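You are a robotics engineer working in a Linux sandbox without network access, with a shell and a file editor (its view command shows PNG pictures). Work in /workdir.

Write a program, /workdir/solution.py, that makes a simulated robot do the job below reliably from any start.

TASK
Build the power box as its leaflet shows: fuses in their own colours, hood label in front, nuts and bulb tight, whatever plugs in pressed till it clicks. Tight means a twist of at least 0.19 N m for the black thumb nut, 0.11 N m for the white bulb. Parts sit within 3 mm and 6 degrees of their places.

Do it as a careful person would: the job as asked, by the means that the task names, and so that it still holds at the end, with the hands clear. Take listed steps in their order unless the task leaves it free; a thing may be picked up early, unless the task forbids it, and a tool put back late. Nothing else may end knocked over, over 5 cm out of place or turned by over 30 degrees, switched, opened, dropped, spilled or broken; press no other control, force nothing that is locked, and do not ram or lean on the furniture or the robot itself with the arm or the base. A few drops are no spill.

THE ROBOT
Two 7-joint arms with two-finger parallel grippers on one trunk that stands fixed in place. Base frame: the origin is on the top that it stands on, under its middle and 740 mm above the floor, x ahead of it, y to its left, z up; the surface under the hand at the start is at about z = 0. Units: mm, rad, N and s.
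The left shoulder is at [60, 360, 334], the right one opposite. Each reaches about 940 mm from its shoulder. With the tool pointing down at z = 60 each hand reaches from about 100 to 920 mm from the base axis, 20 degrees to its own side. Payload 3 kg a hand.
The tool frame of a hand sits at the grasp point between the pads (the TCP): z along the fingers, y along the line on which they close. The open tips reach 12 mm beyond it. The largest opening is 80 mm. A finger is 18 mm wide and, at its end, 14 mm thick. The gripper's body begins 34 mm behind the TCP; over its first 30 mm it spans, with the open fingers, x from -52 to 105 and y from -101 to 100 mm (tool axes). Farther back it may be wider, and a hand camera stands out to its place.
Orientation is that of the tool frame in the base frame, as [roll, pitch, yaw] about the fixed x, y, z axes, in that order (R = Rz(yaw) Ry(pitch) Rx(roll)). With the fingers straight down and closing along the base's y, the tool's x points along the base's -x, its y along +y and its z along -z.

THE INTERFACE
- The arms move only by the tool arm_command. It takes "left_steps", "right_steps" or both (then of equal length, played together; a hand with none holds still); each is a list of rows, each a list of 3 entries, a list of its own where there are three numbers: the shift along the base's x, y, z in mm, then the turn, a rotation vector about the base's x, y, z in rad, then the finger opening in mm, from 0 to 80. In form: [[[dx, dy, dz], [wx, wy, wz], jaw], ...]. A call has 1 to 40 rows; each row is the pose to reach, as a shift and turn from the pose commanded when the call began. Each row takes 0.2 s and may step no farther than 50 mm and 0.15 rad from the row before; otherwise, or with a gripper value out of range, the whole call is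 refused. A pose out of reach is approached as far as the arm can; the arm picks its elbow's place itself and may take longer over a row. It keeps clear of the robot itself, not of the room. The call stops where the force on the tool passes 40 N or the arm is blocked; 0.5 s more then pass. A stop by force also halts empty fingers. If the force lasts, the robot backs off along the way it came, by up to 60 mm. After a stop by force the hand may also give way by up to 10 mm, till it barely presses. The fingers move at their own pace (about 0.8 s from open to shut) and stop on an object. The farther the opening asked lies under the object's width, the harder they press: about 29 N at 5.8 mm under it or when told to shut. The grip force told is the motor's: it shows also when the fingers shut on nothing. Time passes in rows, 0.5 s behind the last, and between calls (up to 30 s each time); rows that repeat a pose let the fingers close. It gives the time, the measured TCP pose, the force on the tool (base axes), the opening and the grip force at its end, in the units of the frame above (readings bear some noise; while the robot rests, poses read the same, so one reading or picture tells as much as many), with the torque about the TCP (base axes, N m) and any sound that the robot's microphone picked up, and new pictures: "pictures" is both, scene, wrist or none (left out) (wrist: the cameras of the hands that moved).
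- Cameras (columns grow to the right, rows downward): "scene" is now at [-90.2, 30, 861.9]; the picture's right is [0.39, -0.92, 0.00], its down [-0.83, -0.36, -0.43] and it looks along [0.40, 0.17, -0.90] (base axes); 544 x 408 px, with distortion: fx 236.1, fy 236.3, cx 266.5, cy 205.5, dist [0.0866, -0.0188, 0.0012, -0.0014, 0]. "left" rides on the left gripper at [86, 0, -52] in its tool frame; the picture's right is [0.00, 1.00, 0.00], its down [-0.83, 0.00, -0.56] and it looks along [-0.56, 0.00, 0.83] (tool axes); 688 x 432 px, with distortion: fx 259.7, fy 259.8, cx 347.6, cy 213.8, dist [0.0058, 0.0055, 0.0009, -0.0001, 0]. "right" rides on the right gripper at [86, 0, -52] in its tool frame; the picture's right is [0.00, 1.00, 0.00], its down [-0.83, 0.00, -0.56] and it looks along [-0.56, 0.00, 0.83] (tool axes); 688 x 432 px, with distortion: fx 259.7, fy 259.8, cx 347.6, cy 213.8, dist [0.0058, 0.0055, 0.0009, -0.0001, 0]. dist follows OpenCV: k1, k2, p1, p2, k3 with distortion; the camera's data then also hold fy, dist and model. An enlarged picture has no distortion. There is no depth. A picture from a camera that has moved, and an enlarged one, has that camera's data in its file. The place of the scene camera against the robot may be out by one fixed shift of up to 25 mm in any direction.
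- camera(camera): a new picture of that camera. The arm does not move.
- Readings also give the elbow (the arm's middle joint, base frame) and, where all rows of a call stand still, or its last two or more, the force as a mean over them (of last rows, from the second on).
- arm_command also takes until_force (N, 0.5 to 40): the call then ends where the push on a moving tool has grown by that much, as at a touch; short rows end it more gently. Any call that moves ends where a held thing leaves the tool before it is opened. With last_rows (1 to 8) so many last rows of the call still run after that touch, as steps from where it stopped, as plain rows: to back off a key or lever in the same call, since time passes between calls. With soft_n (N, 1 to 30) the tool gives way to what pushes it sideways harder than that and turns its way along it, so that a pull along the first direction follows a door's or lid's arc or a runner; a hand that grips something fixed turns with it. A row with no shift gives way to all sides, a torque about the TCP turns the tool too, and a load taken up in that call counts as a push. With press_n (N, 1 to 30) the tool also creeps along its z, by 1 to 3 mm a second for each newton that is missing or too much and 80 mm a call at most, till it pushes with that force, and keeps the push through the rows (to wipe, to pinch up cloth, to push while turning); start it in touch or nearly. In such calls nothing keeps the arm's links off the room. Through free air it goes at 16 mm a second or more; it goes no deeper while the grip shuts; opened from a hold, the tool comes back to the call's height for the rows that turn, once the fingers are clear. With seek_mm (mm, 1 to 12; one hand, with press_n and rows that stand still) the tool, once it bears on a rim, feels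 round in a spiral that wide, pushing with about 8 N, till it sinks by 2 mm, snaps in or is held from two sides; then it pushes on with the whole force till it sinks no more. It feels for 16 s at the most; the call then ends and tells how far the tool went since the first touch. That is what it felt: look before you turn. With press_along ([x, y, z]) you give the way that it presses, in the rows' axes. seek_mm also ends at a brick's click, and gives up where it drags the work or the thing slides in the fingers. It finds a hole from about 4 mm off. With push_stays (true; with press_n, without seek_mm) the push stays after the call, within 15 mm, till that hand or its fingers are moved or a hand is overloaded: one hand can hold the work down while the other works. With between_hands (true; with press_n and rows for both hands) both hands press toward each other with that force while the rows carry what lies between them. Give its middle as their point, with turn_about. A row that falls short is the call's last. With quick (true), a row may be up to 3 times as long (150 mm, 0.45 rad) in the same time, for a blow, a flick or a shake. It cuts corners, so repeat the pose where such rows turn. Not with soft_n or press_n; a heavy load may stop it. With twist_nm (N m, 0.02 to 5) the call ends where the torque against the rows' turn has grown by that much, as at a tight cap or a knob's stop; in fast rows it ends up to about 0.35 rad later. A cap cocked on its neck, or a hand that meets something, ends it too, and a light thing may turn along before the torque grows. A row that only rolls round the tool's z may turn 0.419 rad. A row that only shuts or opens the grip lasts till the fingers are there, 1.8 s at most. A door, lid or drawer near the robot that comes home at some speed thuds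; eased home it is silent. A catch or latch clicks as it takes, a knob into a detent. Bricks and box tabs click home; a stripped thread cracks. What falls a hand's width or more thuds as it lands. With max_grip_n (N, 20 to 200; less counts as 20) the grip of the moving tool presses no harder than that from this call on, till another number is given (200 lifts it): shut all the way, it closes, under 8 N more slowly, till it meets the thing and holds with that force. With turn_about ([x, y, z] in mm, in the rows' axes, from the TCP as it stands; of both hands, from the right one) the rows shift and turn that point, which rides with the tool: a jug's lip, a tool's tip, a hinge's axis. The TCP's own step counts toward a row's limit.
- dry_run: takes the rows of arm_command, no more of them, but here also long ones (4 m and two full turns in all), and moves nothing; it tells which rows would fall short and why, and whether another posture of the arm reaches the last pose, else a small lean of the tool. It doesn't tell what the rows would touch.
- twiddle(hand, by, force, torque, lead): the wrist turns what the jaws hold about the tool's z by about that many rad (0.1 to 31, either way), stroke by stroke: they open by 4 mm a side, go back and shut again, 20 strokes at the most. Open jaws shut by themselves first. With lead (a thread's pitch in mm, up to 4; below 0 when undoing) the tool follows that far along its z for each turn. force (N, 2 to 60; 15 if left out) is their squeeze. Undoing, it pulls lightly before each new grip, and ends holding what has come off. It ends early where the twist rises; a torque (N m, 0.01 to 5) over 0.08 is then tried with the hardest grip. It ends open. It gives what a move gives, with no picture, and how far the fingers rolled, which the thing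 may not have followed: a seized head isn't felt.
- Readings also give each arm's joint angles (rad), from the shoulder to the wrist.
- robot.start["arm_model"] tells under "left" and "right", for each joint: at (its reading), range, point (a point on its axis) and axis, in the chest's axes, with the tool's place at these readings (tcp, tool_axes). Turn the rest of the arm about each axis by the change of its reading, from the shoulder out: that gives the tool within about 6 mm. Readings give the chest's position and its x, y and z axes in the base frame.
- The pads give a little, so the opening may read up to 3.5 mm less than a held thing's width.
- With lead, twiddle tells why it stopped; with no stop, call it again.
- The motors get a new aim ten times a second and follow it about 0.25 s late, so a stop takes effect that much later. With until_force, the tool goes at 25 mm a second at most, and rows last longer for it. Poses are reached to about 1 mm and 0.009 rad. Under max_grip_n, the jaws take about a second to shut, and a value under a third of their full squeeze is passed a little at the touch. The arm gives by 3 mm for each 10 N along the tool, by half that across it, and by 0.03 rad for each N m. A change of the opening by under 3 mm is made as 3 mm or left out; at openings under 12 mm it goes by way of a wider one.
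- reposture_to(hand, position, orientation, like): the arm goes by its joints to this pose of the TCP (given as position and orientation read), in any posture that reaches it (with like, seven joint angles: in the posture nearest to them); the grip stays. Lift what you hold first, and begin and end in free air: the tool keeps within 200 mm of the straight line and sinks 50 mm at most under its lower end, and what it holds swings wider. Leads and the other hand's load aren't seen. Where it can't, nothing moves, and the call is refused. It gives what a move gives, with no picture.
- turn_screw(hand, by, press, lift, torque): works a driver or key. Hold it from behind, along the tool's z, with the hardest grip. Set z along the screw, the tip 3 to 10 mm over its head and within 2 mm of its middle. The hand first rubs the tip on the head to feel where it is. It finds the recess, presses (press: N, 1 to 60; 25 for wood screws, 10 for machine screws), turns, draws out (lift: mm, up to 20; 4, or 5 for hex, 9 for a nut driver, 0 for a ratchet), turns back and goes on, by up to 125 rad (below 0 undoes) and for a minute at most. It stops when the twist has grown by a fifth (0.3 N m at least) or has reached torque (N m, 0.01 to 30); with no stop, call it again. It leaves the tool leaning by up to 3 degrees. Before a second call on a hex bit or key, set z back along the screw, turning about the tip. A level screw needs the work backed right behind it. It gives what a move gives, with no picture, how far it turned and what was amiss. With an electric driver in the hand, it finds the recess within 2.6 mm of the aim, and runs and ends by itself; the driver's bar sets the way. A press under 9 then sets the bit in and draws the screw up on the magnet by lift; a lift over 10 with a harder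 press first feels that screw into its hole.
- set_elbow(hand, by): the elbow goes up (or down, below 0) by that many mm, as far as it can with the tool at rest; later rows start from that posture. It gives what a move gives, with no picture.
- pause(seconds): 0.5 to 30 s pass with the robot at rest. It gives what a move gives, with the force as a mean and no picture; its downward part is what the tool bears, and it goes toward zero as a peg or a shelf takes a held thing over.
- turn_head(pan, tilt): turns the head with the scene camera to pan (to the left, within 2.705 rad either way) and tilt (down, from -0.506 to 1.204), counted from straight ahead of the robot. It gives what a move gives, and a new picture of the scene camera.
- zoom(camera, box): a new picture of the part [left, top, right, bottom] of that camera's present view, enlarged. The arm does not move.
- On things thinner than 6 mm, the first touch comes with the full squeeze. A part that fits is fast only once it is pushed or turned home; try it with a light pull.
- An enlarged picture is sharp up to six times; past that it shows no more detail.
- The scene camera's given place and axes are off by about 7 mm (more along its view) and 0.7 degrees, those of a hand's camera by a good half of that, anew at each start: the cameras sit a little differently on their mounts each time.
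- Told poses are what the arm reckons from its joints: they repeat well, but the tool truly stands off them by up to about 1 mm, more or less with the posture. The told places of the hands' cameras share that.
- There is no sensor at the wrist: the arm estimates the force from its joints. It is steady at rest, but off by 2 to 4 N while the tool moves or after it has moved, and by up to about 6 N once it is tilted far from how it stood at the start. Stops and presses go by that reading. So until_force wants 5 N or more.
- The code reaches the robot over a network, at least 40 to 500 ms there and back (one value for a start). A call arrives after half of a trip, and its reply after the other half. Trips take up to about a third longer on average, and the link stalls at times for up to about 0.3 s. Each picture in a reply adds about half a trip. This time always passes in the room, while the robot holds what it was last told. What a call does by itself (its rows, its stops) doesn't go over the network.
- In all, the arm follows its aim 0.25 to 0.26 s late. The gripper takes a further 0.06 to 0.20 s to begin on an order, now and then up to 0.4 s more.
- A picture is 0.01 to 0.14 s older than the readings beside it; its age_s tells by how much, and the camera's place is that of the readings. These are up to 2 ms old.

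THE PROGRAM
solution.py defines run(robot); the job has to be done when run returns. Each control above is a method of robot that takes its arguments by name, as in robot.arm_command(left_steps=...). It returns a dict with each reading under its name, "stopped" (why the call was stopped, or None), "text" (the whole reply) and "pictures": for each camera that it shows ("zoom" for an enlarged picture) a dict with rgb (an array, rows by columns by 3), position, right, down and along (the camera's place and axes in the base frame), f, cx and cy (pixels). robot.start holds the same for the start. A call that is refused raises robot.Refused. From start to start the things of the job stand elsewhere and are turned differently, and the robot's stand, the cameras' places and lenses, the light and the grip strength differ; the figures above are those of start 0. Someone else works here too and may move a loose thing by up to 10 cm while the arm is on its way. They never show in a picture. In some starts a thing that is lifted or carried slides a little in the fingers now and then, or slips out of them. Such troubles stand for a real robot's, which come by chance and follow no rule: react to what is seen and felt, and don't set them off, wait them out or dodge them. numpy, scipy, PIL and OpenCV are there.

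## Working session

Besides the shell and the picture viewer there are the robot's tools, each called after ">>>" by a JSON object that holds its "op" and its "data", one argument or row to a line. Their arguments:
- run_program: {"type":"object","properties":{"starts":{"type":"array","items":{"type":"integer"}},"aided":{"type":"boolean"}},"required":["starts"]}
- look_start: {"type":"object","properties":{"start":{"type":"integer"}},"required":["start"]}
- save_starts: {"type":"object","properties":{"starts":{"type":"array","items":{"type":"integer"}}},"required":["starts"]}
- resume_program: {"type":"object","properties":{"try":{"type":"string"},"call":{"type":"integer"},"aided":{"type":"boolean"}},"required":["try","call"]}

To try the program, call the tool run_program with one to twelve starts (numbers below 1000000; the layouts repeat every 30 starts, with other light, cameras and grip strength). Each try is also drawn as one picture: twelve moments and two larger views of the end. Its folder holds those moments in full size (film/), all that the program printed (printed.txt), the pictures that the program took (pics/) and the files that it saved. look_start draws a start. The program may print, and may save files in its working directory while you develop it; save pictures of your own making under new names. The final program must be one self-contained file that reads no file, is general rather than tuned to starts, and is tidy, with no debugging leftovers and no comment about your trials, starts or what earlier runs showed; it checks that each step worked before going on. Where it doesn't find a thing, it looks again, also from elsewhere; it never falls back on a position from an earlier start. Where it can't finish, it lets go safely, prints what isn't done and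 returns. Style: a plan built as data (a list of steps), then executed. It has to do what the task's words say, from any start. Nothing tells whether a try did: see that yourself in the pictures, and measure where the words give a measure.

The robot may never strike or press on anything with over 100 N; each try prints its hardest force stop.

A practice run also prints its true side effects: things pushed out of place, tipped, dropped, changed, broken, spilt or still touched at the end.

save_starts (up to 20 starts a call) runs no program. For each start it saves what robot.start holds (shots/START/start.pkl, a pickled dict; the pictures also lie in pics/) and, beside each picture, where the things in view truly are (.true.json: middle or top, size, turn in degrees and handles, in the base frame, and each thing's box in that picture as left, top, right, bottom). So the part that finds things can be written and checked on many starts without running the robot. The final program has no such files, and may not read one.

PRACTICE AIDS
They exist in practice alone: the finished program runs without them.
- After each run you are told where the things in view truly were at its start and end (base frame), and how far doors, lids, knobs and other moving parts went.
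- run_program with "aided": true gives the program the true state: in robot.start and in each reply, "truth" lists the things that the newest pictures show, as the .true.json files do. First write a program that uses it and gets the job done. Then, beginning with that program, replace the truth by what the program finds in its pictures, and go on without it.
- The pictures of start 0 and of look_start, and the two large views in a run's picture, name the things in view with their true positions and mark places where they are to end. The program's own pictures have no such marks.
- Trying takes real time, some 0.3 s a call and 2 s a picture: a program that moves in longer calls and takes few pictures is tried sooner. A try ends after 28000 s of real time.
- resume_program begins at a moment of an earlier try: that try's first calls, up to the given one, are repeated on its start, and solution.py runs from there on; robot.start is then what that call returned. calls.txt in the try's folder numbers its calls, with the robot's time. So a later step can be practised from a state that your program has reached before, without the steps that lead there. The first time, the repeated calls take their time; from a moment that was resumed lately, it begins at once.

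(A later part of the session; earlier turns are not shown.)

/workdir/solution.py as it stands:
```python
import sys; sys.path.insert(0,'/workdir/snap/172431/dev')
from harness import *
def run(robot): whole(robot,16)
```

```bash
cd /workdir && cat dev/build.sh && cat dev/go.sh && ls src && wc -l src/*
```

```text
#!/bin/bash
cat /workdir/src/*.py > /workdir/solution.py && python -m pyflakes /workdir/solution.py 2>/dev/null; python -c "import ast;ast.parse(open('/workdir/solution.py').read())" && wc /workdir/solution.py
#!/bin/bash
# go.sh [state file] [stop] : snapshots src+dev and writes the dev solution.py
S=/workdir/snap/$(date +%H%M%S); mkdir -p $S/dev $S/src; cp /workdir/src/*.py $S/src; cp /workdir/dev/{core,harness,tr,mont}.py $S/dev
if [ -z "$1" -o "$1" = - ]; then B="whole(robot,${2:-16})"; else B="resume(robot,'/workdir/$1',${2:-16})"; fi
cat > /workdir/solution.py <<F
import sys; sys.path.insert(0,'$S/dev')
from harness import *
def run(robot): $B
F
10_geometry.py
20_view.py
30_kinematics.py
40_parts.py
50_search.py
60_room.py
70_arm.py
80_bench.py
85_lookout.py
90_job.py
   252 src/10_geometry.py
   185 src/20_view.py
    94 src/30_kinematics.py
   235 src/40_parts.py
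   248 src/50_search.py
   384 src/60_room.py
   262 src/70_arm.py
   137 src/80_bench.py
   167 src/85_lookout.py
   525 src/90_job.py
  2489 total
```

```bash
cd /workdir && dev/build.sh && cat src/90_job.py
```

```text
  2489  14846 125421 /workdir/solution.py


# ---------------------------------------------------------------------------
# Handling parts
# ---------------------------------------------------------------------------

TIPS = 11.3
DETOUR = 2.5
REST_AREAS = [(430, 0), (400, 200), (400, -200), (280, 0), (480, 400), (480, -400)]
MEETINGS = [(x, y, z) for x in (400, 490) for y in (0, 130, -130) for z in (190, 280)]
APART = 150
TUG = 10


def touching(point, yaw, pitch):
    """The tool pose in which the shut fingers, at a lean, come down on a point."""
    R = about(Z, yaw) @ about(Y, 180 + pitch)
    return Frame(point - R @ (-7 * np.sign(R[2, 0]) * bool(pitch), 0, TIPS), R)


class Handler(Lookout):
    """A lookout that takes things up, puts them down and pushes on them."""

    def reach_for(self, thing, way):
        """Brings the open fingers around a thing, steering by the camera."""
        arm, kind, hold = way.arm, thing.kind, thing.frame.inv @ way.tool
        self.go(way, HOVER)
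        views = [] if thing.carrier else [self.examine(arm, thing)]
        if views and not self.room(arm, thing).fits_hand(*stacked([thing.frame @ hold]), way.jaw, 1, 0)[0]:
            raise arm.failure(way.tool, f"there is too little room at the {kind.name}")
        for height, shift in ((HOVER, 2), (22, 1))[len(views):]:
            arm.move(Frame([*(thing.frame @ hold).p[:2], arm.tool.p[2]], (thing.frame @ hold).R))
            arm.move((thing.frame @ hold).raised(height))
            views.append(arm.look(thing.corners))
            cov = doubt((shift, shift, min(shift, thing.height_doubt)), (0.5, 0.5, 1), pivot=thing.middle - thing.frame.p)
            if kind.subtle:
                self.tell_from_twin(thing, views[-1])
            if not self.refit(thing, views, cov):
                thing.lose(thing.frame)
                raise arm.failure(way.tool, f"the {kind.name} doesn't show as it should")
        arm.close_in((thing.frame @ hold).raised(22), thing.frame @ hold)

    def take(self, thing, way):
        arm, holder = way.arm, next((other for other in self.things if other.bears(thing)), None)
        self.reach_for(thing, way)
        hold = arm.tool
        if not arm.grasp(thing):
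            thing.lose(thing.frame)
            raise arm.failure(way.tool, f"the fingers didn't get hold of the {thing.kind.name}")
        if holder and self.comes_along(arm, holder):
            arm.move(hold)
            self.release(arm)
            raise arm.failure(hold, f"the {thing.kind.name} is stuck in the {holder.kind.name}")
        arm.move(hold.raised(HOVER))
        self.check_hold(arm, 0.5)

    def comes_along(self, arm, holder):
        """Lifts the load a little and looks whether its holder has risen with it."""
        arm.move(arm.tool.raised(TUG))
        pairs, pivot = [(holder.kind.shape, arm.look(arm.load.corners, 60))], arm.load.frame.p - holder.frame.p
        stayed, rose = (fit_edges(pairs, holder.frame.raised(rise), doubt(1, (tilt, tilt, 1), pivot=pivot), self.screens(holder))
                        for rise, tilt in ((0, 0.3), (TUG, 2)))
        return rose.support > max(0.45, stayed.support + 0.1)

    def check_hold(self, arm, shift=0.12):
        """Sees how the load sits in the fingers, in which it may have slid."""
        thing, R, pivot = arm.load, arm.tool.R, arm.tool.p - arm.load.frame.p
        spreads = (shift, 2 * shift), ((0.8, 0.4, 0.8), (1, 2, 1)), ((3, 0.6, 4), (2, 9, 2))
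        return self.refit(thing, [arm.look(thing.corners)], *(doubt(*spread, R, pivot) for spread in spreads))

    def release(self, arm, carrier=None):
        """Opens the fingers and lifts them clear."""
        arm.load.put(arm.load.frame, carrier)
        arm.let_loose()
        arm.move(arm.tool.raised(HOVER - 10))

    def way_to_leave(self, arm, frame, rise=HOVER):
        """The easiest way to bring the load to a pose as it is held now."""
        return easiest(Stop(arm.holds, frame, {arm: self.room(arm)}, rise).all_ways())

    def approaches(self, arm, tools, jaw):
        """For each tool pose that an arm can come at along its axis, by its index: the ways to it and to a little short of it."""
        near, far = (self.ways(arm, [tool @ behind(mm) for tool in tools], 0, jaw) for mm in (0, APART))
        return {i: (near[i], far[i]) for i in near if i in far and np.abs(near[i].q - far[i].q).max() < 0.9}

    def meeting(self, giver, holds, jaws):
        """Where two hands can have these holds in the air: the giver's way there, and the taker's to a little short of it."""
        a, b = (hold.R[:, 2] for hold in holds)
        across, ahead = unit(a - b), unit(np.cross(a - b, holds[0].R[:, 0] / 100 - a - b))
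        R = about(Z, 180 * (giver.side == "left")) @ [ahead, across, np.cross(ahead, across)]
        frames = [Frame(place, about(Y, -lean) @ about(X, roll) @ R) @ Frame(-holds[0].p)
                  for place in MEETINGS for lean in range(-30, 91, 30) for roll in (0, 20, -20)]
        give, take = (self.approaches(arm, [frame @ hold for frame in frames], jaw)
                      for arm, hold, jaw in zip((giver, self.other(giver)), holds, jaws))
        good = sorted(give.keys() & take.keys(), key=lambda i: sum(way.cost for way in give[i] + take[i]) + frames[i].p[2] / 100)
        return good and (give[good[0]][0], take[good[0]][1])

    def hand_over(self, give, start):
        """Passes the load to the other hand, given the ways to their meeting."""
        giver, taker, thing = give.arm, start.arm, give.arm.load
        hold = (give.tool @ thing.local).inv @ start.tool @ behind(-APART)
        self.go(give)
        if not self.check_hold(giver) or not hands_clear((giver.tool, thing.frame @ hold), (giver.opening + JAW_ROOM - 1, start.jaw - 1)):
            raise taker.failure(start.tool, f"the {thing.kind.name} had shifted in the fingers")
        self.travel(start)
        try:
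            taker.move(thing.frame @ hold @ behind(30))
            view = taker.look(thing.corners)
            view.screens += [*giver.fingers(), (PALM, giver.tool)]
            self.refit(thing, [view], doubt(1.2, 0.7))
            taker.close_in(thing.frame @ hold @ behind(30), thing.frame @ hold)
            if not taker.grasp(thing):
                raise taker.failure(taker.tool, f"the other hand didn't get hold of the {thing.kind.name}")
            giver.let_loose()
        finally:
            empty = taker if giver.load else giver
            empty.move(empty.tool @ behind(APART))
        self.check_hold(taker, 0.5)

    def pass_on(self, arm, goal):
        """Gives a load that can't go to the goal's stops to the other hand, or else puts it aside; returns the cost of the way in."""
        holds, end = arm.holds, goal(1)
        for _, i, j, leave in itertools.islice(exchanges(holds, np.zeros(1), end, self.other(arm)), 6):
            ways = self.meeting(arm, (holds.frame(i), end.holds.frame(j)), (holds.jaw[i], end.holds.jaw[j]))
            if ways:
                self.hand_over(*ways)
                return leave.cost
        self.put_aside(arm, goal)
        return 0

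    def rests(self, thing):
        """Poses in which a thing could be put down on free parts of the table, each with a price."""
        kind, relief, spots = thing.kind, self.relief(thing), self.spots(70 + thing.kind.radius / 2, 25)
        upright = [np.eye(3)]
        lying = [R for k, R in enumerate(kind.lying) if k == 0 or abs(R[2] @ thing.frame.R[2]) > 0.95 > -R[2, 2]]
        for stances, level, price in ((upright[kind.shaky:] + lying, 0, 0), (upright, 3, 20), ([thing.frame.R], 7, 30)):
            turns = [about(Z, yaw) @ R for R in stances for yaw in range(0, 360, 30) if R[2, 2] != 1 or yaw < 360 / kind.symmetry]
            for middle, R in itertools.product(REST_AREAS, turns):
                skins = kind.resting(0, 0, R)(kind.skin[::3]) + np.c_[spots, np.zeros(len(spots))][:, None]
                free = np.array([~relief.heights(skins, margin).any(1) for margin in (16, 40, 62, 110)])
                merit = np.where(free[0], free.sum(0) - np.linalg.norm(spots - middle, axis=1) / 70, -np.inf)
                if np.isfinite(merit.max()):
                    yield kind.resting(*spots[merit.argmax()], R, level), price

    def set_down(self, way):
        """Puts the load on the table, where the way ends."""
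        arm, thing = way.arm, way.arm.load
        rest = way.tool @ thing.local
        self.go(way, HOVER)
        sure = self.check_hold(arm)
        goal = rest @ thing.local.inv if sure and thing.kind.alike(way.tool @ thing.local, rest, 5, 5) else way.tool
        arm.feel(goal.raised(-3 - thing.kind.lowest(rest)), 3)
        if arm.tool.p[2] > goal.p[2] + 6:
            self.fixtures.append(Kind("obstacle", [block(*thing.middle[:2], 70, 70, 0, arm.tool.p[2] - goal.p[2], None)], None))
            arm.move(goal.raised(HOVER))
            raise Setback(f"something is in the way of the {thing.kind.name}")
        self.release(arm)
        thing.put(thing.kind.resting(*thing.middle[:2], rest.R))
        if not self.refit(thing, [arm.look(thing.corners, 20)], doubt((3, 3, 0.7), (1, 1, 3))):
            thing.lose(thing.frame)

    def put_aside(self, arm, goal=None):
        """Puts the load on the table, if possible so that it can be carried on to the goal's stops from there."""
        thing, rooms, best = arm.load, self.rooms(arm.load), (np.inf, None)
        for count, (rest, price) in enumerate(self.rests(thing)):
            way = price < best[0] and self.way_to_leave(arm, rest)
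            if way and way.cost + price < best[0]:
                onward = best_transfer(stops(thing.kind, rest, rooms), goal, best[0] - way.cost).cost if goal and not price else 0
                best = min(best, (way.cost + price + min(onward, 15), way), key=lambda option: option[0])
            if best[0] < 4 + count / 3:
                break
        if best[1] is None:
            raise Setback(f"there is no place to put the {thing.kind.name} down")
        self.set_down(best[1])

    def detour(self, thing, start, goal, bound):
        """The first half of the cheapest way to the goal by a place on the table, at the cost of the whole.

        A place well toward the table's middle, where both hands can get at the thing, will do without a known way on."""
        rooms, best = self.rooms(thing), Transfer()
        for count, rest in enumerate(rest for rest, price in self.rests(thing) if not price):
            between, limit = stops(thing.kind, rest, rooms), min(bound, best.cost) - DETOUR
            first = best_transfer(start, between, limit)
            if first.take:
                gain = np.linalg.norm(thing.middle[:2] - REST_AREAS[0]) - np.linalg.norm(rest.p[:2] - REST_AREAS[0])
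                cost = first.cost + min(best_transfer(between, goal, limit - first.cost).cost, 40 if gain > 120 else np.inf) + DETOUR
                best = min(best, Transfer(cost, first.take, first.leave), key=lambda transfer: transfer.cost)
            if min(bound, best.cost) < 8 + count / 2:
                break
        return best

    def way_to_touch(self, thing):
        leans = list(itertools.product(range(0, 360, 15), (0, 20, -20, 40, -40)))
        tools, prices = [touching(thing.top, *lean) for lean in leans], [abs(pitch) / 10 for _, pitch in leans]
        return easiest([way for arm in self.arms for way in self.ways(arm, tools, prices, 0, thing, HOVER).values()])

    def touch(self, thing):
        """Brings the shut fingers down on top of a thing; returns their arm."""
        way = self.way_to_touch(thing)
        if way is None:
            thing.lose(thing.frame)
            raise Setback(f"the {thing.kind.name} is out of reach")
        arm, planned = way.arm, thing.top
        self.go(way, HOVER)
        if not thing.carrier:
            self.examine(arm, thing)
        self.refit(thing, [arm.look(thing.corners)], doubt(1.5, 1))
        goal = way.tool.shifted(thing.top - planned)
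        arm.move(goal.raised(12))
        arm.feel(goal.raised(-6), 3)
        return arm

    def free(self, thing):
        """Slides a thing that the fingers can't get around to where there is more room."""
        def crowding(shift):
            stop = Stop(thing.kind.holds[1], thing.frame.shifted(shift), rooms)
            return min(stop.family_costs(arm).min() for arm in rooms)

        arm, rooms = self.touch(thing), self.rooms(thing)
        room, skin, shares = rooms[arm], thing.frame(thing.kind.skin), np.linspace(0.15, 1, 7)[:, None]
        shifts = [length * about(Z, bearing)[:, 0] for length in (30, 55) for bearing in range(0, 360, 30)]
        shifts = [shift for shift in shifts if room.over(skin + (shares * shift)[:, None], 1.5, -3).all()
                  and np.isfinite(room.crowding(arm.tool.p + shares * shift, np.tile(arm.tool.R, (7, 1, 1)), 0)).all()]
        if shifts:
            shift = min(shifts, key=crowding)
            arm.press(6, rows=2)
            arm.press(6, shift[:2], rows=14)
            thing.put(thing.frame.shifted(shift))
        else:
            arm.failures += [arm.tool] * 2
        arm.move(arm.tool.raised(HOVER))
        self.examine(arm, thing)


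# ---------------------------------------------------------------------------
# The job
# ---------------------------------------------------------------------------

@dataclass(frozen=True)
class Step:
    """One part goes into its seat in the host's frame; `mouth` mm above the seat it meets the rim.

    It may have to click home, or be screwed down a thread of some `pitch` with the pads `squeeze` mm under its width.
    One that `covers` its host hides it from the camera on the way."""
    name: str
    part: Kind
    host: Kind
    seat: Frame
    mouth: float
    clicks: bool = False
    pitch: float = 0
    squeeze: float = 0
    covers: bool = False

    @property
    def rise(self):
        """How far above its seat the part is clear of the host."""
        return max(HOVER, self.host.shape.corners[:, 2].max() + 15 - self.seat.p[2])


PLAN = [
    *(Step(f"cell {k + 1} into its well", CELL, CHASSIS, flat(x, y, 14), 18) for k, (x, y) in enumerate(WELLS)),
    Step("red fuse into the red holder", RED_FUSE, CHASSIS, flat(78, -42, 18), 12, clicks=True),
    Step("blue fuse into the blue holder", BLUE_FUSE, CHASSIS, flat(78, 42, 18), 12, clicks=True),
    Step("relay into its socket", RELAY, CHASSIS, flat(78, 0, 18), 12, clicks=True),
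    Step("charger board into its slot", BOARD, CHASSIS, flat(119.1, 0, 14), 16, clicks=True),
    Step("contact plate over the studs", PLATE, CHASSIS, flat(-40, 0, 82), 18.5),
    *(Step(f"thumb nut {k + 1} onto its stud", NUT, CHASSIS, flat(x, 0, 88), 12.5, pitch=1, squeeze=10)
      for k, x in enumerate(STUDS)),
    Step("hood on, label in front", HOOD, CHASSIS, flat(0, 0, 14), 8, clicks=True, covers=True),
    Step("plug into MAIN", PLUG, HOOD, flat(92, 0, 107), 14.5, clicks=True),
    Step("bulb into LAMP", BULB, HOOD, flat(-92, 0, 108), 16.5, pitch=3, squeeze=4.5)]

PUSHES = (16, 24, 30, 30)
TIGHT = 0.22  # N m: more than either thread needs, as the wrist's reading is noisy
MOVES_PER_STEP = 40


class Builder(Handler):
    """Carries out steps, each move chosen from how things stand; `expected` is what the next way in should cost."""

    def __init__(self, robot):
        super().__init__(robot)
        self.built, self.clicked, self.expected = [], [], 0

    def seat(self, step):
        return self.first(step.host).frame @ step.seat

    def goal(self, step, thing):
        return stops(step.part, self.seat(step), self.rooms(thing), step.rise)

    def sits(self, step, thing, proud=0):
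        """Whether a thing is in the step's seat, or at most `proud` mm straight above it."""
        seat = self.seat(step)
        return step.part.alike(seat.raised(np.clip((thing.frame.p - seat.p)[2], 0, proud)), thing.frame, 2.8, 6)

    def carry_out(self, step):
        """Works at a step until it is done; tells whether it is."""
        for _ in range(MOVES_PER_STEP):
            try:
                if self.advance(step):
                    return True
            except Setback as setback:
                print(f"{step.name}: {setback}")
        return False

    def advance(self, step):
        """Makes the next move toward a step; tells whether that has finished it."""
        host = self.first(step.host)
        spare = [thing for thing in self.things if thing.kind is step.part and thing not in self.built]
        for thing in self.things:
            if thing.lost and (thing in (host, *spare) or not thing.searches):
                self.find_again(step, thing)
        thing = next((thing for thing in spare if thing.carrier), None)
        if thing is None:
            self.fetch(step, spare)
        elif thing.carrier is host:
            self.finish(step, thing)
        else:
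            self.deliver(step, thing)
        return thing in self.built

    def find_again(self, step, thing):
        """Looks for a lost thing; a part that was lost over its seat may have dropped into it."""
        seat, is_part = self.seat(step), thing.kind is step.part
        arm = is_part and np.linalg.norm((thing.middle - seat.p)[:2]) < 40 and self.overlook(seat.p[:2], seat.p[2] + 230, [])
        if arm:
            thing.put(seat.raised(step.mouth / 4))
            with suppress(Setback):
                self.examine(arm, thing)
        if thing.lost:
            self.relocate(thing)
        if is_part and self.sits(step, thing, step.mouth - 2):
            thing.put(thing.frame, self.first(step.host))

    def fetch(self, step, spare):
        """Takes up the handiest spare part; one that can't go straight to its seat is put down where it can."""
        options, bound = [], np.inf
        for thing in sorted(spare, key=lambda thing: np.linalg.norm(thing.middle - self.seat(step).p)):
            ends = stops(step.part, thing.frame, self.rooms(thing)), self.goal(step, thing)
            options.append((best_transfer(*ends, bound), thing, ends))
            bound = min(bound, options[-1][0].cost)
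            if bound < 3:
                break
        direct, thing, ends = min(options, key=lambda option: option[0].cost)
        around = self.detour(thing, *ends, direct.cost) if direct.cost > 10 else Transfer()
        across = best_exchange(ends[0](1), ends[1](1)) if min(direct.cost, around.cost) > 16 else Transfer()
        plan, self.expected = min(direct, around, across, key=lambda transfer: transfer.cost), 10
        nudge = plan.take and plan.take.cost > 10 and self.way_to_touch(thing)
        if plan.take is None or nudge and nudge.cost + 10 < plan.take.cost:
            self.free(thing)
        elif plan is around:
            rest = plan.leave.tool @ plan.take.tool.inv @ thing.frame
            self.take(thing, plan.take)
            way = self.way_to_leave(plan.take.arm, rest)
            self.set_down(way) if way else self.put_aside(plan.take.arm, ends[1])
        elif plan is across:
            self.take(thing, plan.take)
            self.expected = self.pass_on(plan.take.arm, ends[1])
        else:
            self.expected = plan.leave.cost
            if step.covers:
                self.go(plan.leave, HOVER)
                self.check_host(plan.leave.arm, self.first(step.host))
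            self.take(thing, plan.take)

    def check_host(self, arm, host):
        spreads = ((2, 2, 1), (0.3, 0.3, 0.7)), ((12, 12, 1.5), (0.3, 0.3, 5))
        if not self.refit(host, [arm.look(host.corners)], *(doubt(*spread) for spread in spreads)):
            host.lose(host.frame)
            raise arm.failure(arm.tool, f"the {host.kind.name} isn't where it was")

    def deliver(self, step, thing):
        """Brings the part in the hand into its seat, and presses it home unless it is to be screwed."""
        arm, host = thing.carrier, self.first(step.host)
        way = self.way_to_leave(arm, self.seat(step), step.rise)
        if way is None or way.cost > self.expected + 15:
            self.expected = self.pass_on(arm, self.goal(step, thing))
            return
        seat = host.frame.inv @ way.tool @ thing.local
        self.go(way, step.rise)
        if not self.check_hold(arm):
            self.put_aside(arm, self.goal(step, thing))
            raise Setback(f"the {step.part.name} had shifted in the fingers")
        if not step.covers:
            self.check_host(arm, host)
        tool = host.frame @ seat @ thing.local.inv
        if not (tool.is_near(way.tool, 15, 6) and self.room(arm).fits_hand(*stacked([tool]), way.jaw, 1, 0)[0]):
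            raise Setback("the way in isn't as planned")
        arm.clicked = False
        if not self.enter(step, arm, host, seat):
            arm.failures.append(way.tool)
            self.put_aside(arm, self.goal(step, thing))
            if step.part.subtle and not thing.lost:
                thing.put(step.part.twin_of(thing.frame))
            raise Setback(f"the {step.part.name} didn't go in")
        if not step.pitch:
            self.push_home(step, arm, thing, host.frame @ seat @ thing.local.inv)
        self.release(arm, host)
        self.inspect(step, arm, thing)

    def enter(self, step, arm, host, seat):
        """Lowers the load past the rim of its seat, feeling for the way in if need be; tells whether it is in."""
        def above(height):
            return (host.frame @ seat).raised(height) @ arm.load.local.inv

        def is_under(height):
            return arm.tool.p[2] < above(height).p[2]

        arm.move(above(step.rise))
        for seek in (0, 3, 5):
            if arm.feel(above(step.mouth + 3), 10, 8) and not is_under(step.mouth + 5):
                break
            if not step.covers:
                place = host.frame @ seat
                self.refit(host, [arm.look(place(step.part.shape.corners))],
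                           doubt((1, 1, 0.5), (0.2, 0.2, 0.3), pivot=place.p - host.frame.p))
            arm.settle(above(step.mouth + 2.5))
            arm.feel(above(-2))
            if seek and not is_under(step.mouth - 2):
                arm.press(10, seek_mm=seek)
            if is_under(step.mouth - 2):
                return True
            arm.move(arm.tool.raised(5))
            self.check_hold(arm)
        return False

    def push_home(self, step, arm, thing, over):
        """Pushes down, harder and harder until the click if there is one, keeping the tool over a pose."""
        for force in PUSHES if step.clicks else (8,):
            if not arm.clicked and (step.clicks or arm.tool.p[2] > over.p[2] + 2.5):
                arm.press(force, np.clip(over.p - arm.tool.p, -1, 1)[:2])
        if arm.clicked:
            self.clicked.append(thing)

    def inspect(self, step, arm, thing):
        """Looks whether a part that the fingers have just left is in its seat, or at least on the way in."""
        host = self.first(step.host)
        if thing in self.clicked:
            return thing.put(step.part.nearest(self.seat(step), thing.frame), host)
        self.refit(host, [arm.look(host.corners)], doubt((1.5, 1.5, 0.5), (0.2, 0.2, 0.6)))
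        if not self.refit(thing, [arm.look(thing.corners)], doubt(0.7, 0.7), doubt(2.5, 3)):
            thing.lose(thing.frame)
        elif not self.sits(step, thing, step.mouth - 2):
            thing.put(thing.frame)

    def finish(self, step, thing):
        """Screws a part down or pushes it home where that is still to do, and makes sure that it sits."""
        tight = step.pitch and self.screw(step, thing)
        if tight and not thing.lost:
            thing.put(self.seat(step).raised((thing.frame.p - self.seat(step).p)[2]), self.first(step.host))
        if not step.pitch and thing not in self.clicked and (step.clicks or not self.sits(step, thing)):
            arm = self.touch(thing)
            arm.clicked = False
            self.push_home(step, arm, thing, arm.tool.raised(-step.mouth))
            arm.move(arm.tool.raised(HOVER))
            self.inspect(step, arm, thing)
        if thing.lost or not self.sits(step, thing):
            if not step.pitch:
                thing.local, thing.carrier = thing.frame, None
            raise Setback(f"the {step.part.name} doesn't sit as it should")
        if step.pitch and not tight:
            raise Setback(f"the {step.part.name} didn't get tight")
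        thing.put(step.part.nearest(self.seat(step), thing.frame), thing.carrier)
        self.built.append(thing)

    def screw(self, step, thing):
        """Turns a part down its thread from straight above, stroke by stroke; tells whether it got tight."""
        seat, rooms = self.seat(step), self.rooms(thing)
        ways = Stop(step.part.holds[0], Frame((*thing.middle[:2], seat.p[2] + 3), seat.R), rooms).all_ways()
        cost, stroke, way = min((sweep(way, rooms[way.arm]) for way in ways), key=lambda option: option[0], default=(np.inf, 0, None))
        if not np.isfinite(cost):
            raise Setback(f"there is no room to turn the {step.part.name}")
        self.reach_for(thing, way)
        arm, grip, start = way.arm, way.jaw - JAW_ROOM - step.squeeze, way.arm.tool
        idle, tight, failures = [], False, len(arm.failures)
        for _ in range(int(2 * np.pi * ((thing.frame.p - seat.p)[2] / step.pitch + 4) / stroke)):
            idle.append(arm.twist)
            resisted = arm.roll(stroke, grip, twist_nm=TIGHT + 0.03) or arm.twist - np.mean(idle) > TIGHT - 0.05
            arm.roll_back(start, way.jaw)
            if resisted:
                twists = sorted((arm.roll(0.1, grip), arm.twist)[1] for _ in range(6))
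                arm.roll_back(start, way.jaw)
                tight = np.mean(twists[3:]) - np.mean([*idle, arm.twist]) > TIGHT
            if tight or len(arm.failures) > failures:
                break
        arm.move(arm.tool.raised(HOVER))
        if tight:
            thing.put(thing.frame.raised((seat.p - thing.frame.p)[2]), thing.carrier)
        self.inspect(step, arm, thing)
        return tight

    def let_go(self):
        """Leaves both hands empty and clear of everything."""
        for arm, _ in itertools.product(self.arms, range(3)):
            try:
                if arm.load:
                    self.put_aside(arm)
            except Setback as setback:
                print(f"letting go: {setback}")
        for arm in self.arms:
            if not arm.parked and not arm.load:
                arm.glide(arm.tool.raised(HOVER))


def sweep(way, room):
    """The cost and the angle of the best clockwise stroke from a way's pose, and that way."""
    chain, angles = way.arm.chain, np.radians(np.arange(15, 166, 15))
    q = way.q + np.outer(angles, np.eye(7)[6]) * (chain.forward(way.q[None])[3][0, 6] @ way.tool.R[:, 2])
    tools = [way.tool @ Frame(R=turn(angle * Z)) for angle in angles]
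    costs = room.crowding(*stacked(tools), way.jaw) + [way.arm.reluctance(tool) for tool in tools]
    costs = np.maximum.accumulate(np.where(chain.margin(q) > 0.08, costs + chain.strain(q)[0], np.inf)) + 8 / angles
    return way.effort + costs[2:].min(), angles[2:][costs[2:].argmin()], way


def run(robot):
    builder, todo = Builder(robot), list(PLAN)
    try:
        builder.survey()
        while todo and builder.carry_out(todo[0]):
            print(f"done: {todo.pop(0).name}")
    finally:
        builder.let_go()
        for step in todo:
            print(f"NOT DONE: {step.name}")
```

```bash
cd /workdir && cat dev/harness.py dev/core.py
```

```text
"""development harness: logs calls, saves / restores state"""
from tr import *
import warnings; warnings.filterwarnings('ignore',message='Gimbal')
import resource, core, time, gzip, copyreg, io, builtins, traceback
KN={k.name:k for k in vars(core).values() if isinstance(k,Kind)}
D=np.array([1,1,1,57.3,57.3,57.3])
class Spy:
    def __init__(s,robot,n0=0):
        s._r=robot; s.n=n0; s.start=robot.start; s.Refused=robot.Refused; s.log=open('log.txt','w',buffering=1); G['spy']=s
    def __getattr__(s,name):
        f=getattr(s._r,name)
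        def call(**k):
            s.n+=1
            a={x:(y if 'steps' not in x else '%dx(%.1f %.1f %.1f r%.1f j%.0f)'%(len(y),*y[-1][0],57.3*np.linalg.norm(y[-1][1]),y[-1][2])) for x,y in k.items() if x not in('like','orientation','position','press_along','turn_about')}
            try: r=f(**k)
            except s.Refused as e: s.n-=1; log(s.n,name[:6],k.get('hand'),np.round(k.get('position',0)),'REFUSED',str(e)[:60]); raise
            side=k.get('hand') or ('left' if 'left_steps' in k else 'right')
            if name!='zoom' and side+'_position' in r:
                known=('time_s','left_','right_','chest','head ','left joints','right joints','stops so far')
                rest=['touch' if 'changed by as much' in l else l for l in r['text'].split('\n') if l and not l.startswith(known)]
                log(s.n,name[:6],side[0],' '.join(str(y) if 'steps' in x else f'{x}={y:.3g}' for x,y in a.items() if x!='hand'),'-> t',r['time_s'],*r[side+'_position'],'F',*r[side+'_contact_force'],'w',r[side+'_gripper_width'],r[side+'_grip_force'],*rest,
                    'Tz',r[side+'_wrist_torque'][2],*(['q',*r[side+'_joint angles']] if name=='reposture_to' else []))
            return r
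        return call
G={}
def log(*a):
    if 'spy' in G: print(*a,file=G['spy'].log)
    elif G.get('echo'): print(*a)
class Pk(pickle.Pickler):
    def persistent_id(s,o):
        if isinstance(o,Kind) and o.name in KN: return o.name
        if isinstance(o,Spy): return 'spy'
        if isinstance(o,Relief): return 'rgb'
        if isinstance(o,np.ndarray) and o.ndim==3 and o.dtype==np.uint8: return 'rgb'
class Un(pickle.Unpickler):
    def persistent_load(s,p): return G.get('spy') if p=='spy' else None if p=='rgb' else KN[p]
def save(b,name):
    with gzip.open(f'state_{name}.pkl','wb',1) as f: Pk(f).dump((G['spy'].n,b))
    log('== state',name,'call',G['spy'].n)
def restore(robot,path):
    spy=Spy(robot) if robot else None; n,b=Un(gzip.open(path)).load()
    if spy: spy.n=n
    b.reliefs={}; b.__dict__.setdefault('expected',10)
    for a in b.arms:
        if not hasattr(a,'parking'):
            a.choose_parking(b.first(CHASSIS).corners); a.parked&=a.parking[0]==-2.2
    if robot: b.arms[0].readings.update({k:v for k,v in robot.start.items() if k.startswith(('left_','right_'))})
    return b
def snap(view,items,label):
    if 'spy' in G: os.makedirs('s',exist_ok=True); cv2.imwrite('s%04d_%s.jpg'%(G['spy'].n,label.replace(' ','')),draw(view,items),[1,85])
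def wrap(cls,name):
    def deco(g):
        f=getattr(cls,name); setattr(cls,name,lambda *a,**k:g(f,*a,**k))
    return deco
def keep(name,obj):
    if 'spy' in G and G.get('keep'):
        with gzip.open('k%04d_%s.pkl'%(G['spy'].n,name.replace(' ','')),'wb',1) as f: pickle.dump(obj,f)
@wrap(Lookout,'refit')
def _(f,b,t,views,*covs):
    old=t.frame; G['fits']=[]; ok=f(b,t,views,*covs); who=sys._getframe(2).f_code.co_name
    log('   fit',who,t.kind.name,' '.join('%.2f'%x.support for x in G['fits']),'n%d'%G['fits'][0].shown,np.round(np.r_[t.frame(t.kind.middle)-old(t.kind.middle),old.step_to(t.frame)[3:]*57.3],1),'' if ok else 'FAILED')
    if who!='examine': snap(views[-1],[(t.kind.shape,t.frame if ok else G['fits'][-1].frame)],who+'_'+t.kind.name)
    return ok
_fe=core.fit_edges
@wrap(Handler,'comes_along')
def _(f,b,arm,h,*a):
    fits=[]
    def fe(*a): fits.append(_fe(*a)); G['v']=a[0][0][1]; return fits[-1]
    core.fit_edges=fe
    try: r=f(b,arm,h,*a)
    finally: core.fit_edges=_fe
    log('   along',h.kind.name,r,*['%.2f n%d'%(x.support,x.shown) for x in fits]); snap(G['v'],[(h.kind.shape,fits[int(r)].frame)],'along'); return r
@wrap(Lookout,'fit')
def _(f,*a):
    r=f(*a); G.setdefault('fits',[]).append(r); return r
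_search=core.search
def search_(kind,tints,spots,others,expected=(),rounds=3):
    top=not G.get('in'); G['in']=True
    try: r=_search(kind,tints,spots,others,expected,rounds)
    finally: G['in']=not top
    if top:
        log('   search',kind.name,'%.2f'%r.likeness,'s%.2f'%r.support,'bonus',r.bonus,r.frame, np.round(expected[0][0].step_to(kind.nearest(r.frame,expected[0][0]))*D,1) if expected else '')
        if len(tints)==1: snap(tints[0].view,[(kind.shape,r.frame)],'search_'+kind.name)
    return r
core.search=search_
@wrap(Lookout,'examine')
def _(f,b,arm,t):
    if 'spy' in G:
        with gzip.open('ex_%04d.pkl'%G['spy'].n,'wb',1) as o: Pk(o).dump((G['spy'].n,b))
        log('   examine',arm.side,b.things.index(t))
    return f(b,arm,t)
for cls,names in ((Handler,'take set_down put_aside touch free hand_over pass_on'),(Builder,'deliver screw find_again'),(Lookout,'relocate')):
    for name in names.split():
        @wrap(cls,name)
        def _(f,b,*a,name=name):
            log('--',name,*['%s cost %.1f jaw %.0f %s'%(x.arm.side,x.cost,x.jaw,x.tool) if isinstance(x,Way) else '%s %s'%(x.kind.name,x.frame) if isinstance(x,Thing) else '' for x in a],'cpu %.0f'%time.process_time()); return f(b,*a)
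@wrap(Builder,'advance')
def _(f,b,step):
    if 'spy' in G: save(b,'%04d'%G['spy'].n)
    try: return f(b,step)
    except Setback as e:
        log('!! SETBACK',e); G['sb']=G.get('sb',0)+1
        if G['sb']>G.get('maxsb',25): raise RuntimeError('too many setbacks')
        raise
def finish(b,stop=len(PLAN)):
    t0=time.time()
    try:
        while len(b.built)<stop and b.carry_out(PLAN[len(b.built)]): log('==== done',PLAN[len(b.built)-1].name)
    except Exception: traceback.print_exc(limit=-4); log(traceback.format_exc())
    b.let_go(); print('built',len(b.built),'calls',G['spy'].n,'cpu %.0f'%time.process_time(),'MB',resource.getrusage(0).ru_maxrss//1024)
def whole(robot,stop=len(PLAN)):
    b=Builder(Spy(robot)); b.survey(); finish(b,stop)
def resume(robot,path,stop=len(PLAN)): G['maxsb']=4; finish(restore(robot,path),stop)
import glob, pickle, sys, os, json
_here=os.path.dirname(os.path.abspath(__file__))
for _f in sorted(glob.glob(_here+'/../src/*.py')):
    exec(compile(open(_f).read(), _f, 'exec'))
np.set_printoptions(precision=2,suppress=True,linewidth=170)
from mont import mont
def draw(view, items, scale=1, gamma=1):
    im=np.ascontiguousarray((255*(view.rgb[...,::-1]/255.)**gamma).astype(np.uint8))
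    if scale!=1: im=cv2.resize(im,None,fx=scale,fy=scale,interpolation=cv2.INTER_CUBIC)
    for shape,frame in items:
        i=shape.seen_edges(frame.inv(view.frame.p)); P=frame(shape.points[i])
        P=P[(view.depth(P)>10)]; P=P[~view.screened(P)] if len(P) else P
        for u in (view.project(P)+.5)*scale-.5:
            if 0<=u[0]<im.shape[1]-2 and 0<=u[1]<im.shape[0]-1: im[int(round(u[1])),int(round(u[0]))]=(0,255,0); im[int(round(u[1]))+1-1,int(round(u[0]))+1]=(0,255,0)
    return im
def hef(v): return Frame(v[:3],turn(v[3:]))
Frame.__repr__=lambda self: f"{np.round(self.p, 1)} {np.round(Rotation.from_matrix(self.R).as_euler('ZYX', degrees=True), 1)}"
```

```bash
cd /workdir && cat src/80_bench.py src/85_lookout.py
```

```text
# ---------------------------------------------------------------------------
# The bench: what stands where, and getting about in it
# ---------------------------------------------------------------------------

@dataclass(eq=False)
class Thing:
    """A thing on its own, in a hand or built into another thing; `local` is its frame within that carrier's.

    `ghosts` are poses at which it was expected in vain, `searches` counts how often it wasn't found anywhere."""
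    kind: Kind
    local: Frame
    carrier: object = None
    lost: bool = False
    ghosts: list = field(default_factory=list)
    searches: int = 0

    @property
    def frame(self):
        return self.carrier.frame @ self.local if self.carrier else self.local

    @property
    def middle(self):
        return self.frame(self.kind.middle)

    @property
    def corners(self):
        return self.frame(self.kind.shape.corners)

    @property
    def top(self):
        return np.r_[self.middle[:2], self.corners[:, 2].max()]

    @property
    def height_doubt(self):
        return RESTING if usualness(self.kind, self.frame) >= 0 else 1.5

    def put(self, frame, carrier=None):
        self.local, self.carrier, self.lost = (carrier.frame.inv @ frame if carrier else frame), carrier, False

    def lose(self, last):
        self.local, self.carrier, self.lost = last, None, True

    def is_near(self, other, mm):
        return other is not self and np.linalg.norm(other.middle - self.middle) < self.kind.radius + other.kind.radius + mm

    def bears(self, other):
        return not other.carrier and self.kind.shape.gaps(self.frame.inv(other.frame.p[None]))[0] < 0


def surroundings(outline):
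    """The wall behind the table and the benches beside it."""
    (_, right), (far, left) = np.sort(outline, 0)[1:3]
    return Kind("surroundings", [block(far + 195, 0, 400, 2000, 0, 1500, None),
                                 *(block(400, y, 1100, 800, 0, 280, None) for y in (right - 500, left + 500))], None)


class Bench:
    """Both arms and all things, and the ways between them."""

    def __init__(self, robot):
        readings = dict(robot.start)
        self.arms = [Arm(robot, readings, side) for side in ("left", "right")]
        self.things, self.fixtures, self.reliefs = [], [MOUNTS], {}

    def other(self, arm):
        return self.arms[arm is self.arms[0]]

    def first(self, kind):
        return next(thing for thing in self.things if thing.kind is kind)

    def relief(self, without=None):
        """The relief of all that isn't in a hand; it is made anew only when something has moved."""
        items = [(t.kind, t.frame) for t in self.things if t is not without and t.carrier not in self.arms]
        key = len(self.fixtures), *(frame.p.tobytes() for _, frame in items)
        if key not in self.reliefs:
            self.reliefs = {**dict(list(self.reliefs.items())[-1:]), key: Relief([(kind, Frame()) for kind in self.fixtures] + items)}
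        return self.reliefs[key]

    def room(self, arm, without=None, standing=False):
        """The obstacles for one arm, with the other one parked or where it is standing."""
        other = self.other(arm)
        return Room(self.relief(without), [*TRUNK, *other.chain.rods((other.q if standing else other.parking)[None])])

    def rooms(self, without):
        return {arm: self.room(arm, without) for arm in self.arms}

    def cargo(self, arm):
        return arm.load.local(arm.load.kind.skin) if arm.load else np.zeros((1, 3))

    def ways(self, arm, tools, prices, jaw, without=None, rise=0):
        """The ways to those of the tool poses that are clear and within reach, by their index."""
        room, (places, axes) = self.room(arm, without), stacked(tools)
        costs = np.where(room.over(placed(self.cargo(arm), places, axes), 4, 4), prices, np.inf)
        return ways_to(arm, room, places, axes, jaw, costs + room.crowding(places, axes, jaw), rise)

    def travel(self, way, rise=0):
        """Brings the tool to `rise` mm above a way's pose: up into the open, across by the joints, and down."""
        arm, goal = way.arm, way.tool.raised(rise)
        jaw = arm.jaw if arm.load else way.jaw
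        (q,), (reached,) = arm.chain.solve(*stacked([goal]), way.q[None], 15, relax=False)
        route = reached and find_route(arm.chain, self.room(arm, standing=True), arm.q, q, max(arm.opening, jaw), self.cargo(arm))
        if not route:
            if arm.tool.p[2] < 250:
                arm.glide(arm.tool.raised(40))
            raise arm.failure(goal, "there is no clear way")
        up, swings, down = route
        try:
            arm.follow(up)
            for posture in swings:
                arm.swing(posture)
            if abs(jaw - arm.jaw) > 1:
                arm.set_jaw(jaw)
            arm.follow(down[1:-1])
        except Setback as setback:
            arm.failures.append(goal)
            if isinstance(setback, Balk):
                self.back_off(arm)
            raise
        arm.move(goal)

    def go(self, way, rise=0):
        """Travels, with the other arm out of the way."""
        idle = self.other(way.arm)
        if not idle.parked:
            try:
                self.travel(Way(0, idle, idle.chain.pose(idle.parking), idle.parking, idle.jaw))
            except Setback:
                raise way.arm.failure(way.tool, "the other arm can't make room") from None
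            idle.parked = True
        self.travel(way, rise)

    def back_off(self, arm):
        """Moves the tool a little toward the open."""
        path = climb(arm.chain, self.room(arm, standing=True), arm.q, arm.opening, self.cargo(arm))
        arm.follow(arm.chain.forward(path)[0][1:3])


# ---------------------------------------------------------------------------
# Keeping track of things
# ---------------------------------------------------------------------------

LARGE_THINGS = [HOOD, CHASSIS, LEAFLET]
SMALL_THINGS = [PLATE, RACK, *[CELL] * len(WELLS), BULB, STAND, RELAY, BOARD, PLUG, RED_FUSE, BLUE_FUSE, NUT, NUT]
LIKELY = 0.33

# Where to look when a thing isn't near its last place: the point on the table and the camera's height.
OUTLOOKS = [((420, 290), 590), ((420, -290), 590), ((170, 0), 400), ((400, 620), 400), ((400, -620), 400), ((560, 0), 400)]


class Lookout(Bench):
    """A bench that finds its things in the hand cameras' pictures."""

    def __init__(self, robot):
        super().__init__(robot)
        self.outline, self.table_colours = None, {}

    def spots(self, margin, spacing=6):
        """Places on the table, at least `margin` from its edges."""
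        grid = np.mgrid[-60:900:spacing, -1000:1000:spacing].reshape(2, -1).T
        return grid[within(self.outline, grid, margin)]

    def survey(self):
        """Looks over the whole table with both cameras and finds everything on it."""
        for arm in self.arms:
            arm.glide(arm.tool.shifted((-20, 0, 400 - arm.tool.p[2])))
        tints = [self.first_look(arm, np.array([*point, height])) for arm, (point, height) in zip(self.arms, OUTLOOKS)]
        self.outline = table_outline(tints)
        self.fixtures, self.things = [MOUNTS, surroundings(self.outline)], []
        for kind in LARGE_THINGS + SMALL_THINGS:
            find = search(kind, tints, self.spots(60 if kind in LARGE_THINGS else 15), [(t.kind.shape, t.frame) for t in self.things])
            self.things.append(Thing(kind, find.frame, lost=find.likeness < LIKELY))
            for t in tints:
                t.explain(kind.solids if find.likeness > LIKELY else [], find.frame)
                if kind is LARGE_THINGS[-1]:
                    t.confine(self.outline)
        self.things = [t for t in self.things if t.kind.grips or t.kind in LARGE_THINGS or not t.lost]
        for arm in self.arms:
            arm.choose_parking(self.first(CHASSIS).corners)

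    def first_look(self, arm, eye):
        """Finds how an arm's camera sits, and takes its view of the table."""
        for shift in (0, 40, -40):
            tool = arm.facing(eye + shift * X, eye * (1, 1, 0), 0)
            self.travel(self.ways(arm, [tool], 0, 80)[0])
            if arm.calibrate():
                break
        view = arm.panorama(3)
        self.table_colours[arm] = table_colour(view)
        return self.tints(arm, view, None)

    def tints(self, arm, view, sought):
        """The colours in a view that the known things don't account for, apart from the one that is sought."""
        tints = Tints(view, self.table_colours[arm])
        if sought and not sought.lost:
            tints.reserve(sought.corners)
        tints.explain(MOUNTS.solids + COLUMNS, Frame())
        if sought:
            for thing in self.things:
                if sought not in (thing, thing.carrier) and not thing.lost:
                    tints.explain(thing.kind.solids, thing.frame)
            tints.confine(self.outline)
        return tints

    def screens(self, thing):
        """The things that may hide part of this one."""
        return [(t.kind.shape, t.frame) for t in self.things if t.is_near(thing, 150) and not t.lost]

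    def fit(self, thing, views, cov):
        return fit_edges([(thing.kind.shape, view) for view in views], thing.frame, cov, self.screens(thing))

    def refit(self, thing, views, *covs):
        """Corrects a thing's pose, with the first doubt that lets it fit about as well as any; tells whether it does."""
        fits = [self.fit(thing, views, cov) for cov in covs]
        fit = next(fit for fit in fits if fit.support > max(other.support for other in fits) - 0.06)
        if fit.support > 0.4:
            thing.put(fit.frame, thing.carrier)
        return fit.support > 0.4

    def is_credible(self, thing, find, caution=0):
        """Whether a find looks enough like the thing, and doesn't float."""
        skin = find.frame(thing.kind.skin)
        return find.likeness > LIKELY + caution and (skin[:, 2] - self.relief(thing).heights(skin, 9)).min() < 12

    def check_neighbours(self, arm, thing, view):
        """Corrects the poses of the things around one; any that is gone is lost, with all that stood in it."""
        for other in self.things:
            cov = doubt((3, 3, 1), (0.3, 0.3, 1 + 60 / other.kind.radius))
            if not other.is_near(thing, 30) or other.carrier or other.lost or other.kind is LEAFLET or self.refit(other, [view], cov):
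                continue
            fit = self.fit(other, [arm.look(other.corners)], cov)
            if fit.support < 0.15 and fit.shown > 40:
                for gone in [other, *filter(other.bears, self.things)]:
                    gone.lose(gone.frame)
                raise Setback(f"the {other.kind.name} isn't where it was")

    def examine(self, arm, thing):
        """Makes sure from near by that a thing lies as was thought, and corrects its pose and its neighbours'."""
        kind, view = thing.kind, arm.look(thing.corners, 50)
        self.check_neighbours(arm, thing, view)
        spots = np.mgrid[-30:31:5, -30:31:5].reshape(2, -1).T + thing.middle[:2]
        tints, screens = [self.tints(arm, view, thing)], self.screens(thing)
        cov = doubt((3, 3, thing.height_doubt), (1, 1, 1 + 60 / kind.radius), pivot=thing.middle - thing.frame.p)
        thought = settled(kind, thing.frame, tints, screens)
        bonus = 0.02 + usualness(kind, kind.resting(0, 0, thought.R)) - usualness(kind, thought)
        find = search(kind, tints, spots, screens, [(thought, cov, bonus)], 1)
        if kind.subtle and kind.alike(thing.frame, kind.twin_of(find.frame), 12, 15):
            find.frame = kind.twin_of(find.frame)
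        as_thought = kind.alike(thing.frame, find.frame, 12, 15)
        if kind.radius > 60:
            found = as_thought and find.support > 0.55 - 0.1 * len(thing.ghosts)
        else:
            found = self.is_credible(thing, find, 0.1) or as_thought and (find.likeness > LIKELY or find.support > 0.5)
        if not found:
            thing.ghosts.append(thing.frame)
            thing.lose(thing.frame)
            raise arm.failure(arm.tool, f"the {kind.name} isn't where it was")
        thing.put(kind.nearest(find.frame, thing.frame))
        if not as_thought:
            raise Setback(f"the {kind.name} lies otherwise than was thought")
        return view

    def tell_from_twin(self, thing, view):
        """Looks from very near whether a thing is the other way round than was thought."""
        thought = self.fit(thing, [view], doubt(1, 1))
        twin = fit_edges([(thing.kind.shape, view)], thing.kind.twin_of(thought.frame), doubt(0.4, 0.4), self.screens(thing))
        if twin.support > thought.support + 0.04:
            thing.put(thing.kind.twin_of(thing.frame))
            raise Setback(f"the {thing.kind.name} is turned otherwise than was thought")

    def overlook(self, point, height, tried):
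        """Takes a camera to a new place over a point of the table; returns its arm."""
        target, ways = np.array([*point, 0]), []
        eyes = [target + (dx, dy, height) for dx, dy in itertools.product((0, -130, 130), repeat=2)]
        prices = [np.linalg.norm((eye - target)[:2]) / 100 + 5 * any(np.linalg.norm(eye - other) < 100 for other in tried) for eye in eyes]
        for arm in [arm for arm in self.arms if arm.load] or self.arms:
            tools = [arm.facing(eye, target, bearing) for eye in eyes for bearing in range(0, 360, 45)]
            ways += self.ways(arm, tools, np.repeat(prices, 8) + 2 * arm.parked, arm.jaw).values()
        way = easiest(ways)
        if way:
            self.go(way)
            tried.append(way.tool(way.arm.camera.p))
        return way and way.arm

    def relocate(self, thing):
        """Looks for a lost thing, first around its last place and then all over the table."""
        kind, last, tried = thing.kind, thing.middle[:2], []
        spots = self.spots(15)
        near = spots[np.linalg.norm(spots - last, axis=1) < 200]
        outlooks = sorted(OUTLOOKS, key=lambda outlook: np.linalg.norm(outlook[0] - last) - outlook[1])
        for (point, height), region in [*[((last, 260 + kind.radius), near)] * 2, *((outlook, spots) for outlook in outlooks)]:
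            arm = len(region) and self.overlook(point, height, tried)
            if not arm:
                continue
            tints = self.tints(arm, arm.panorama(2 if height < 500 else 3), thing)
            for ghost in thing.ghosts[:-1]:
                tints.explain(kind.solids, ghost)
            others = [(t.kind.shape, t.frame) for t in self.things if thing not in (t, t.carrier) and not t.lost]
            find = search(kind, [tints], region, others)
            if self.is_credible(thing, find):
                return thing.put(find.frame)
        thing.ghosts, thing.searches = [], thing.searches + 1
        raise Setback(f"the {kind.name} is nowhere to be seen")
```

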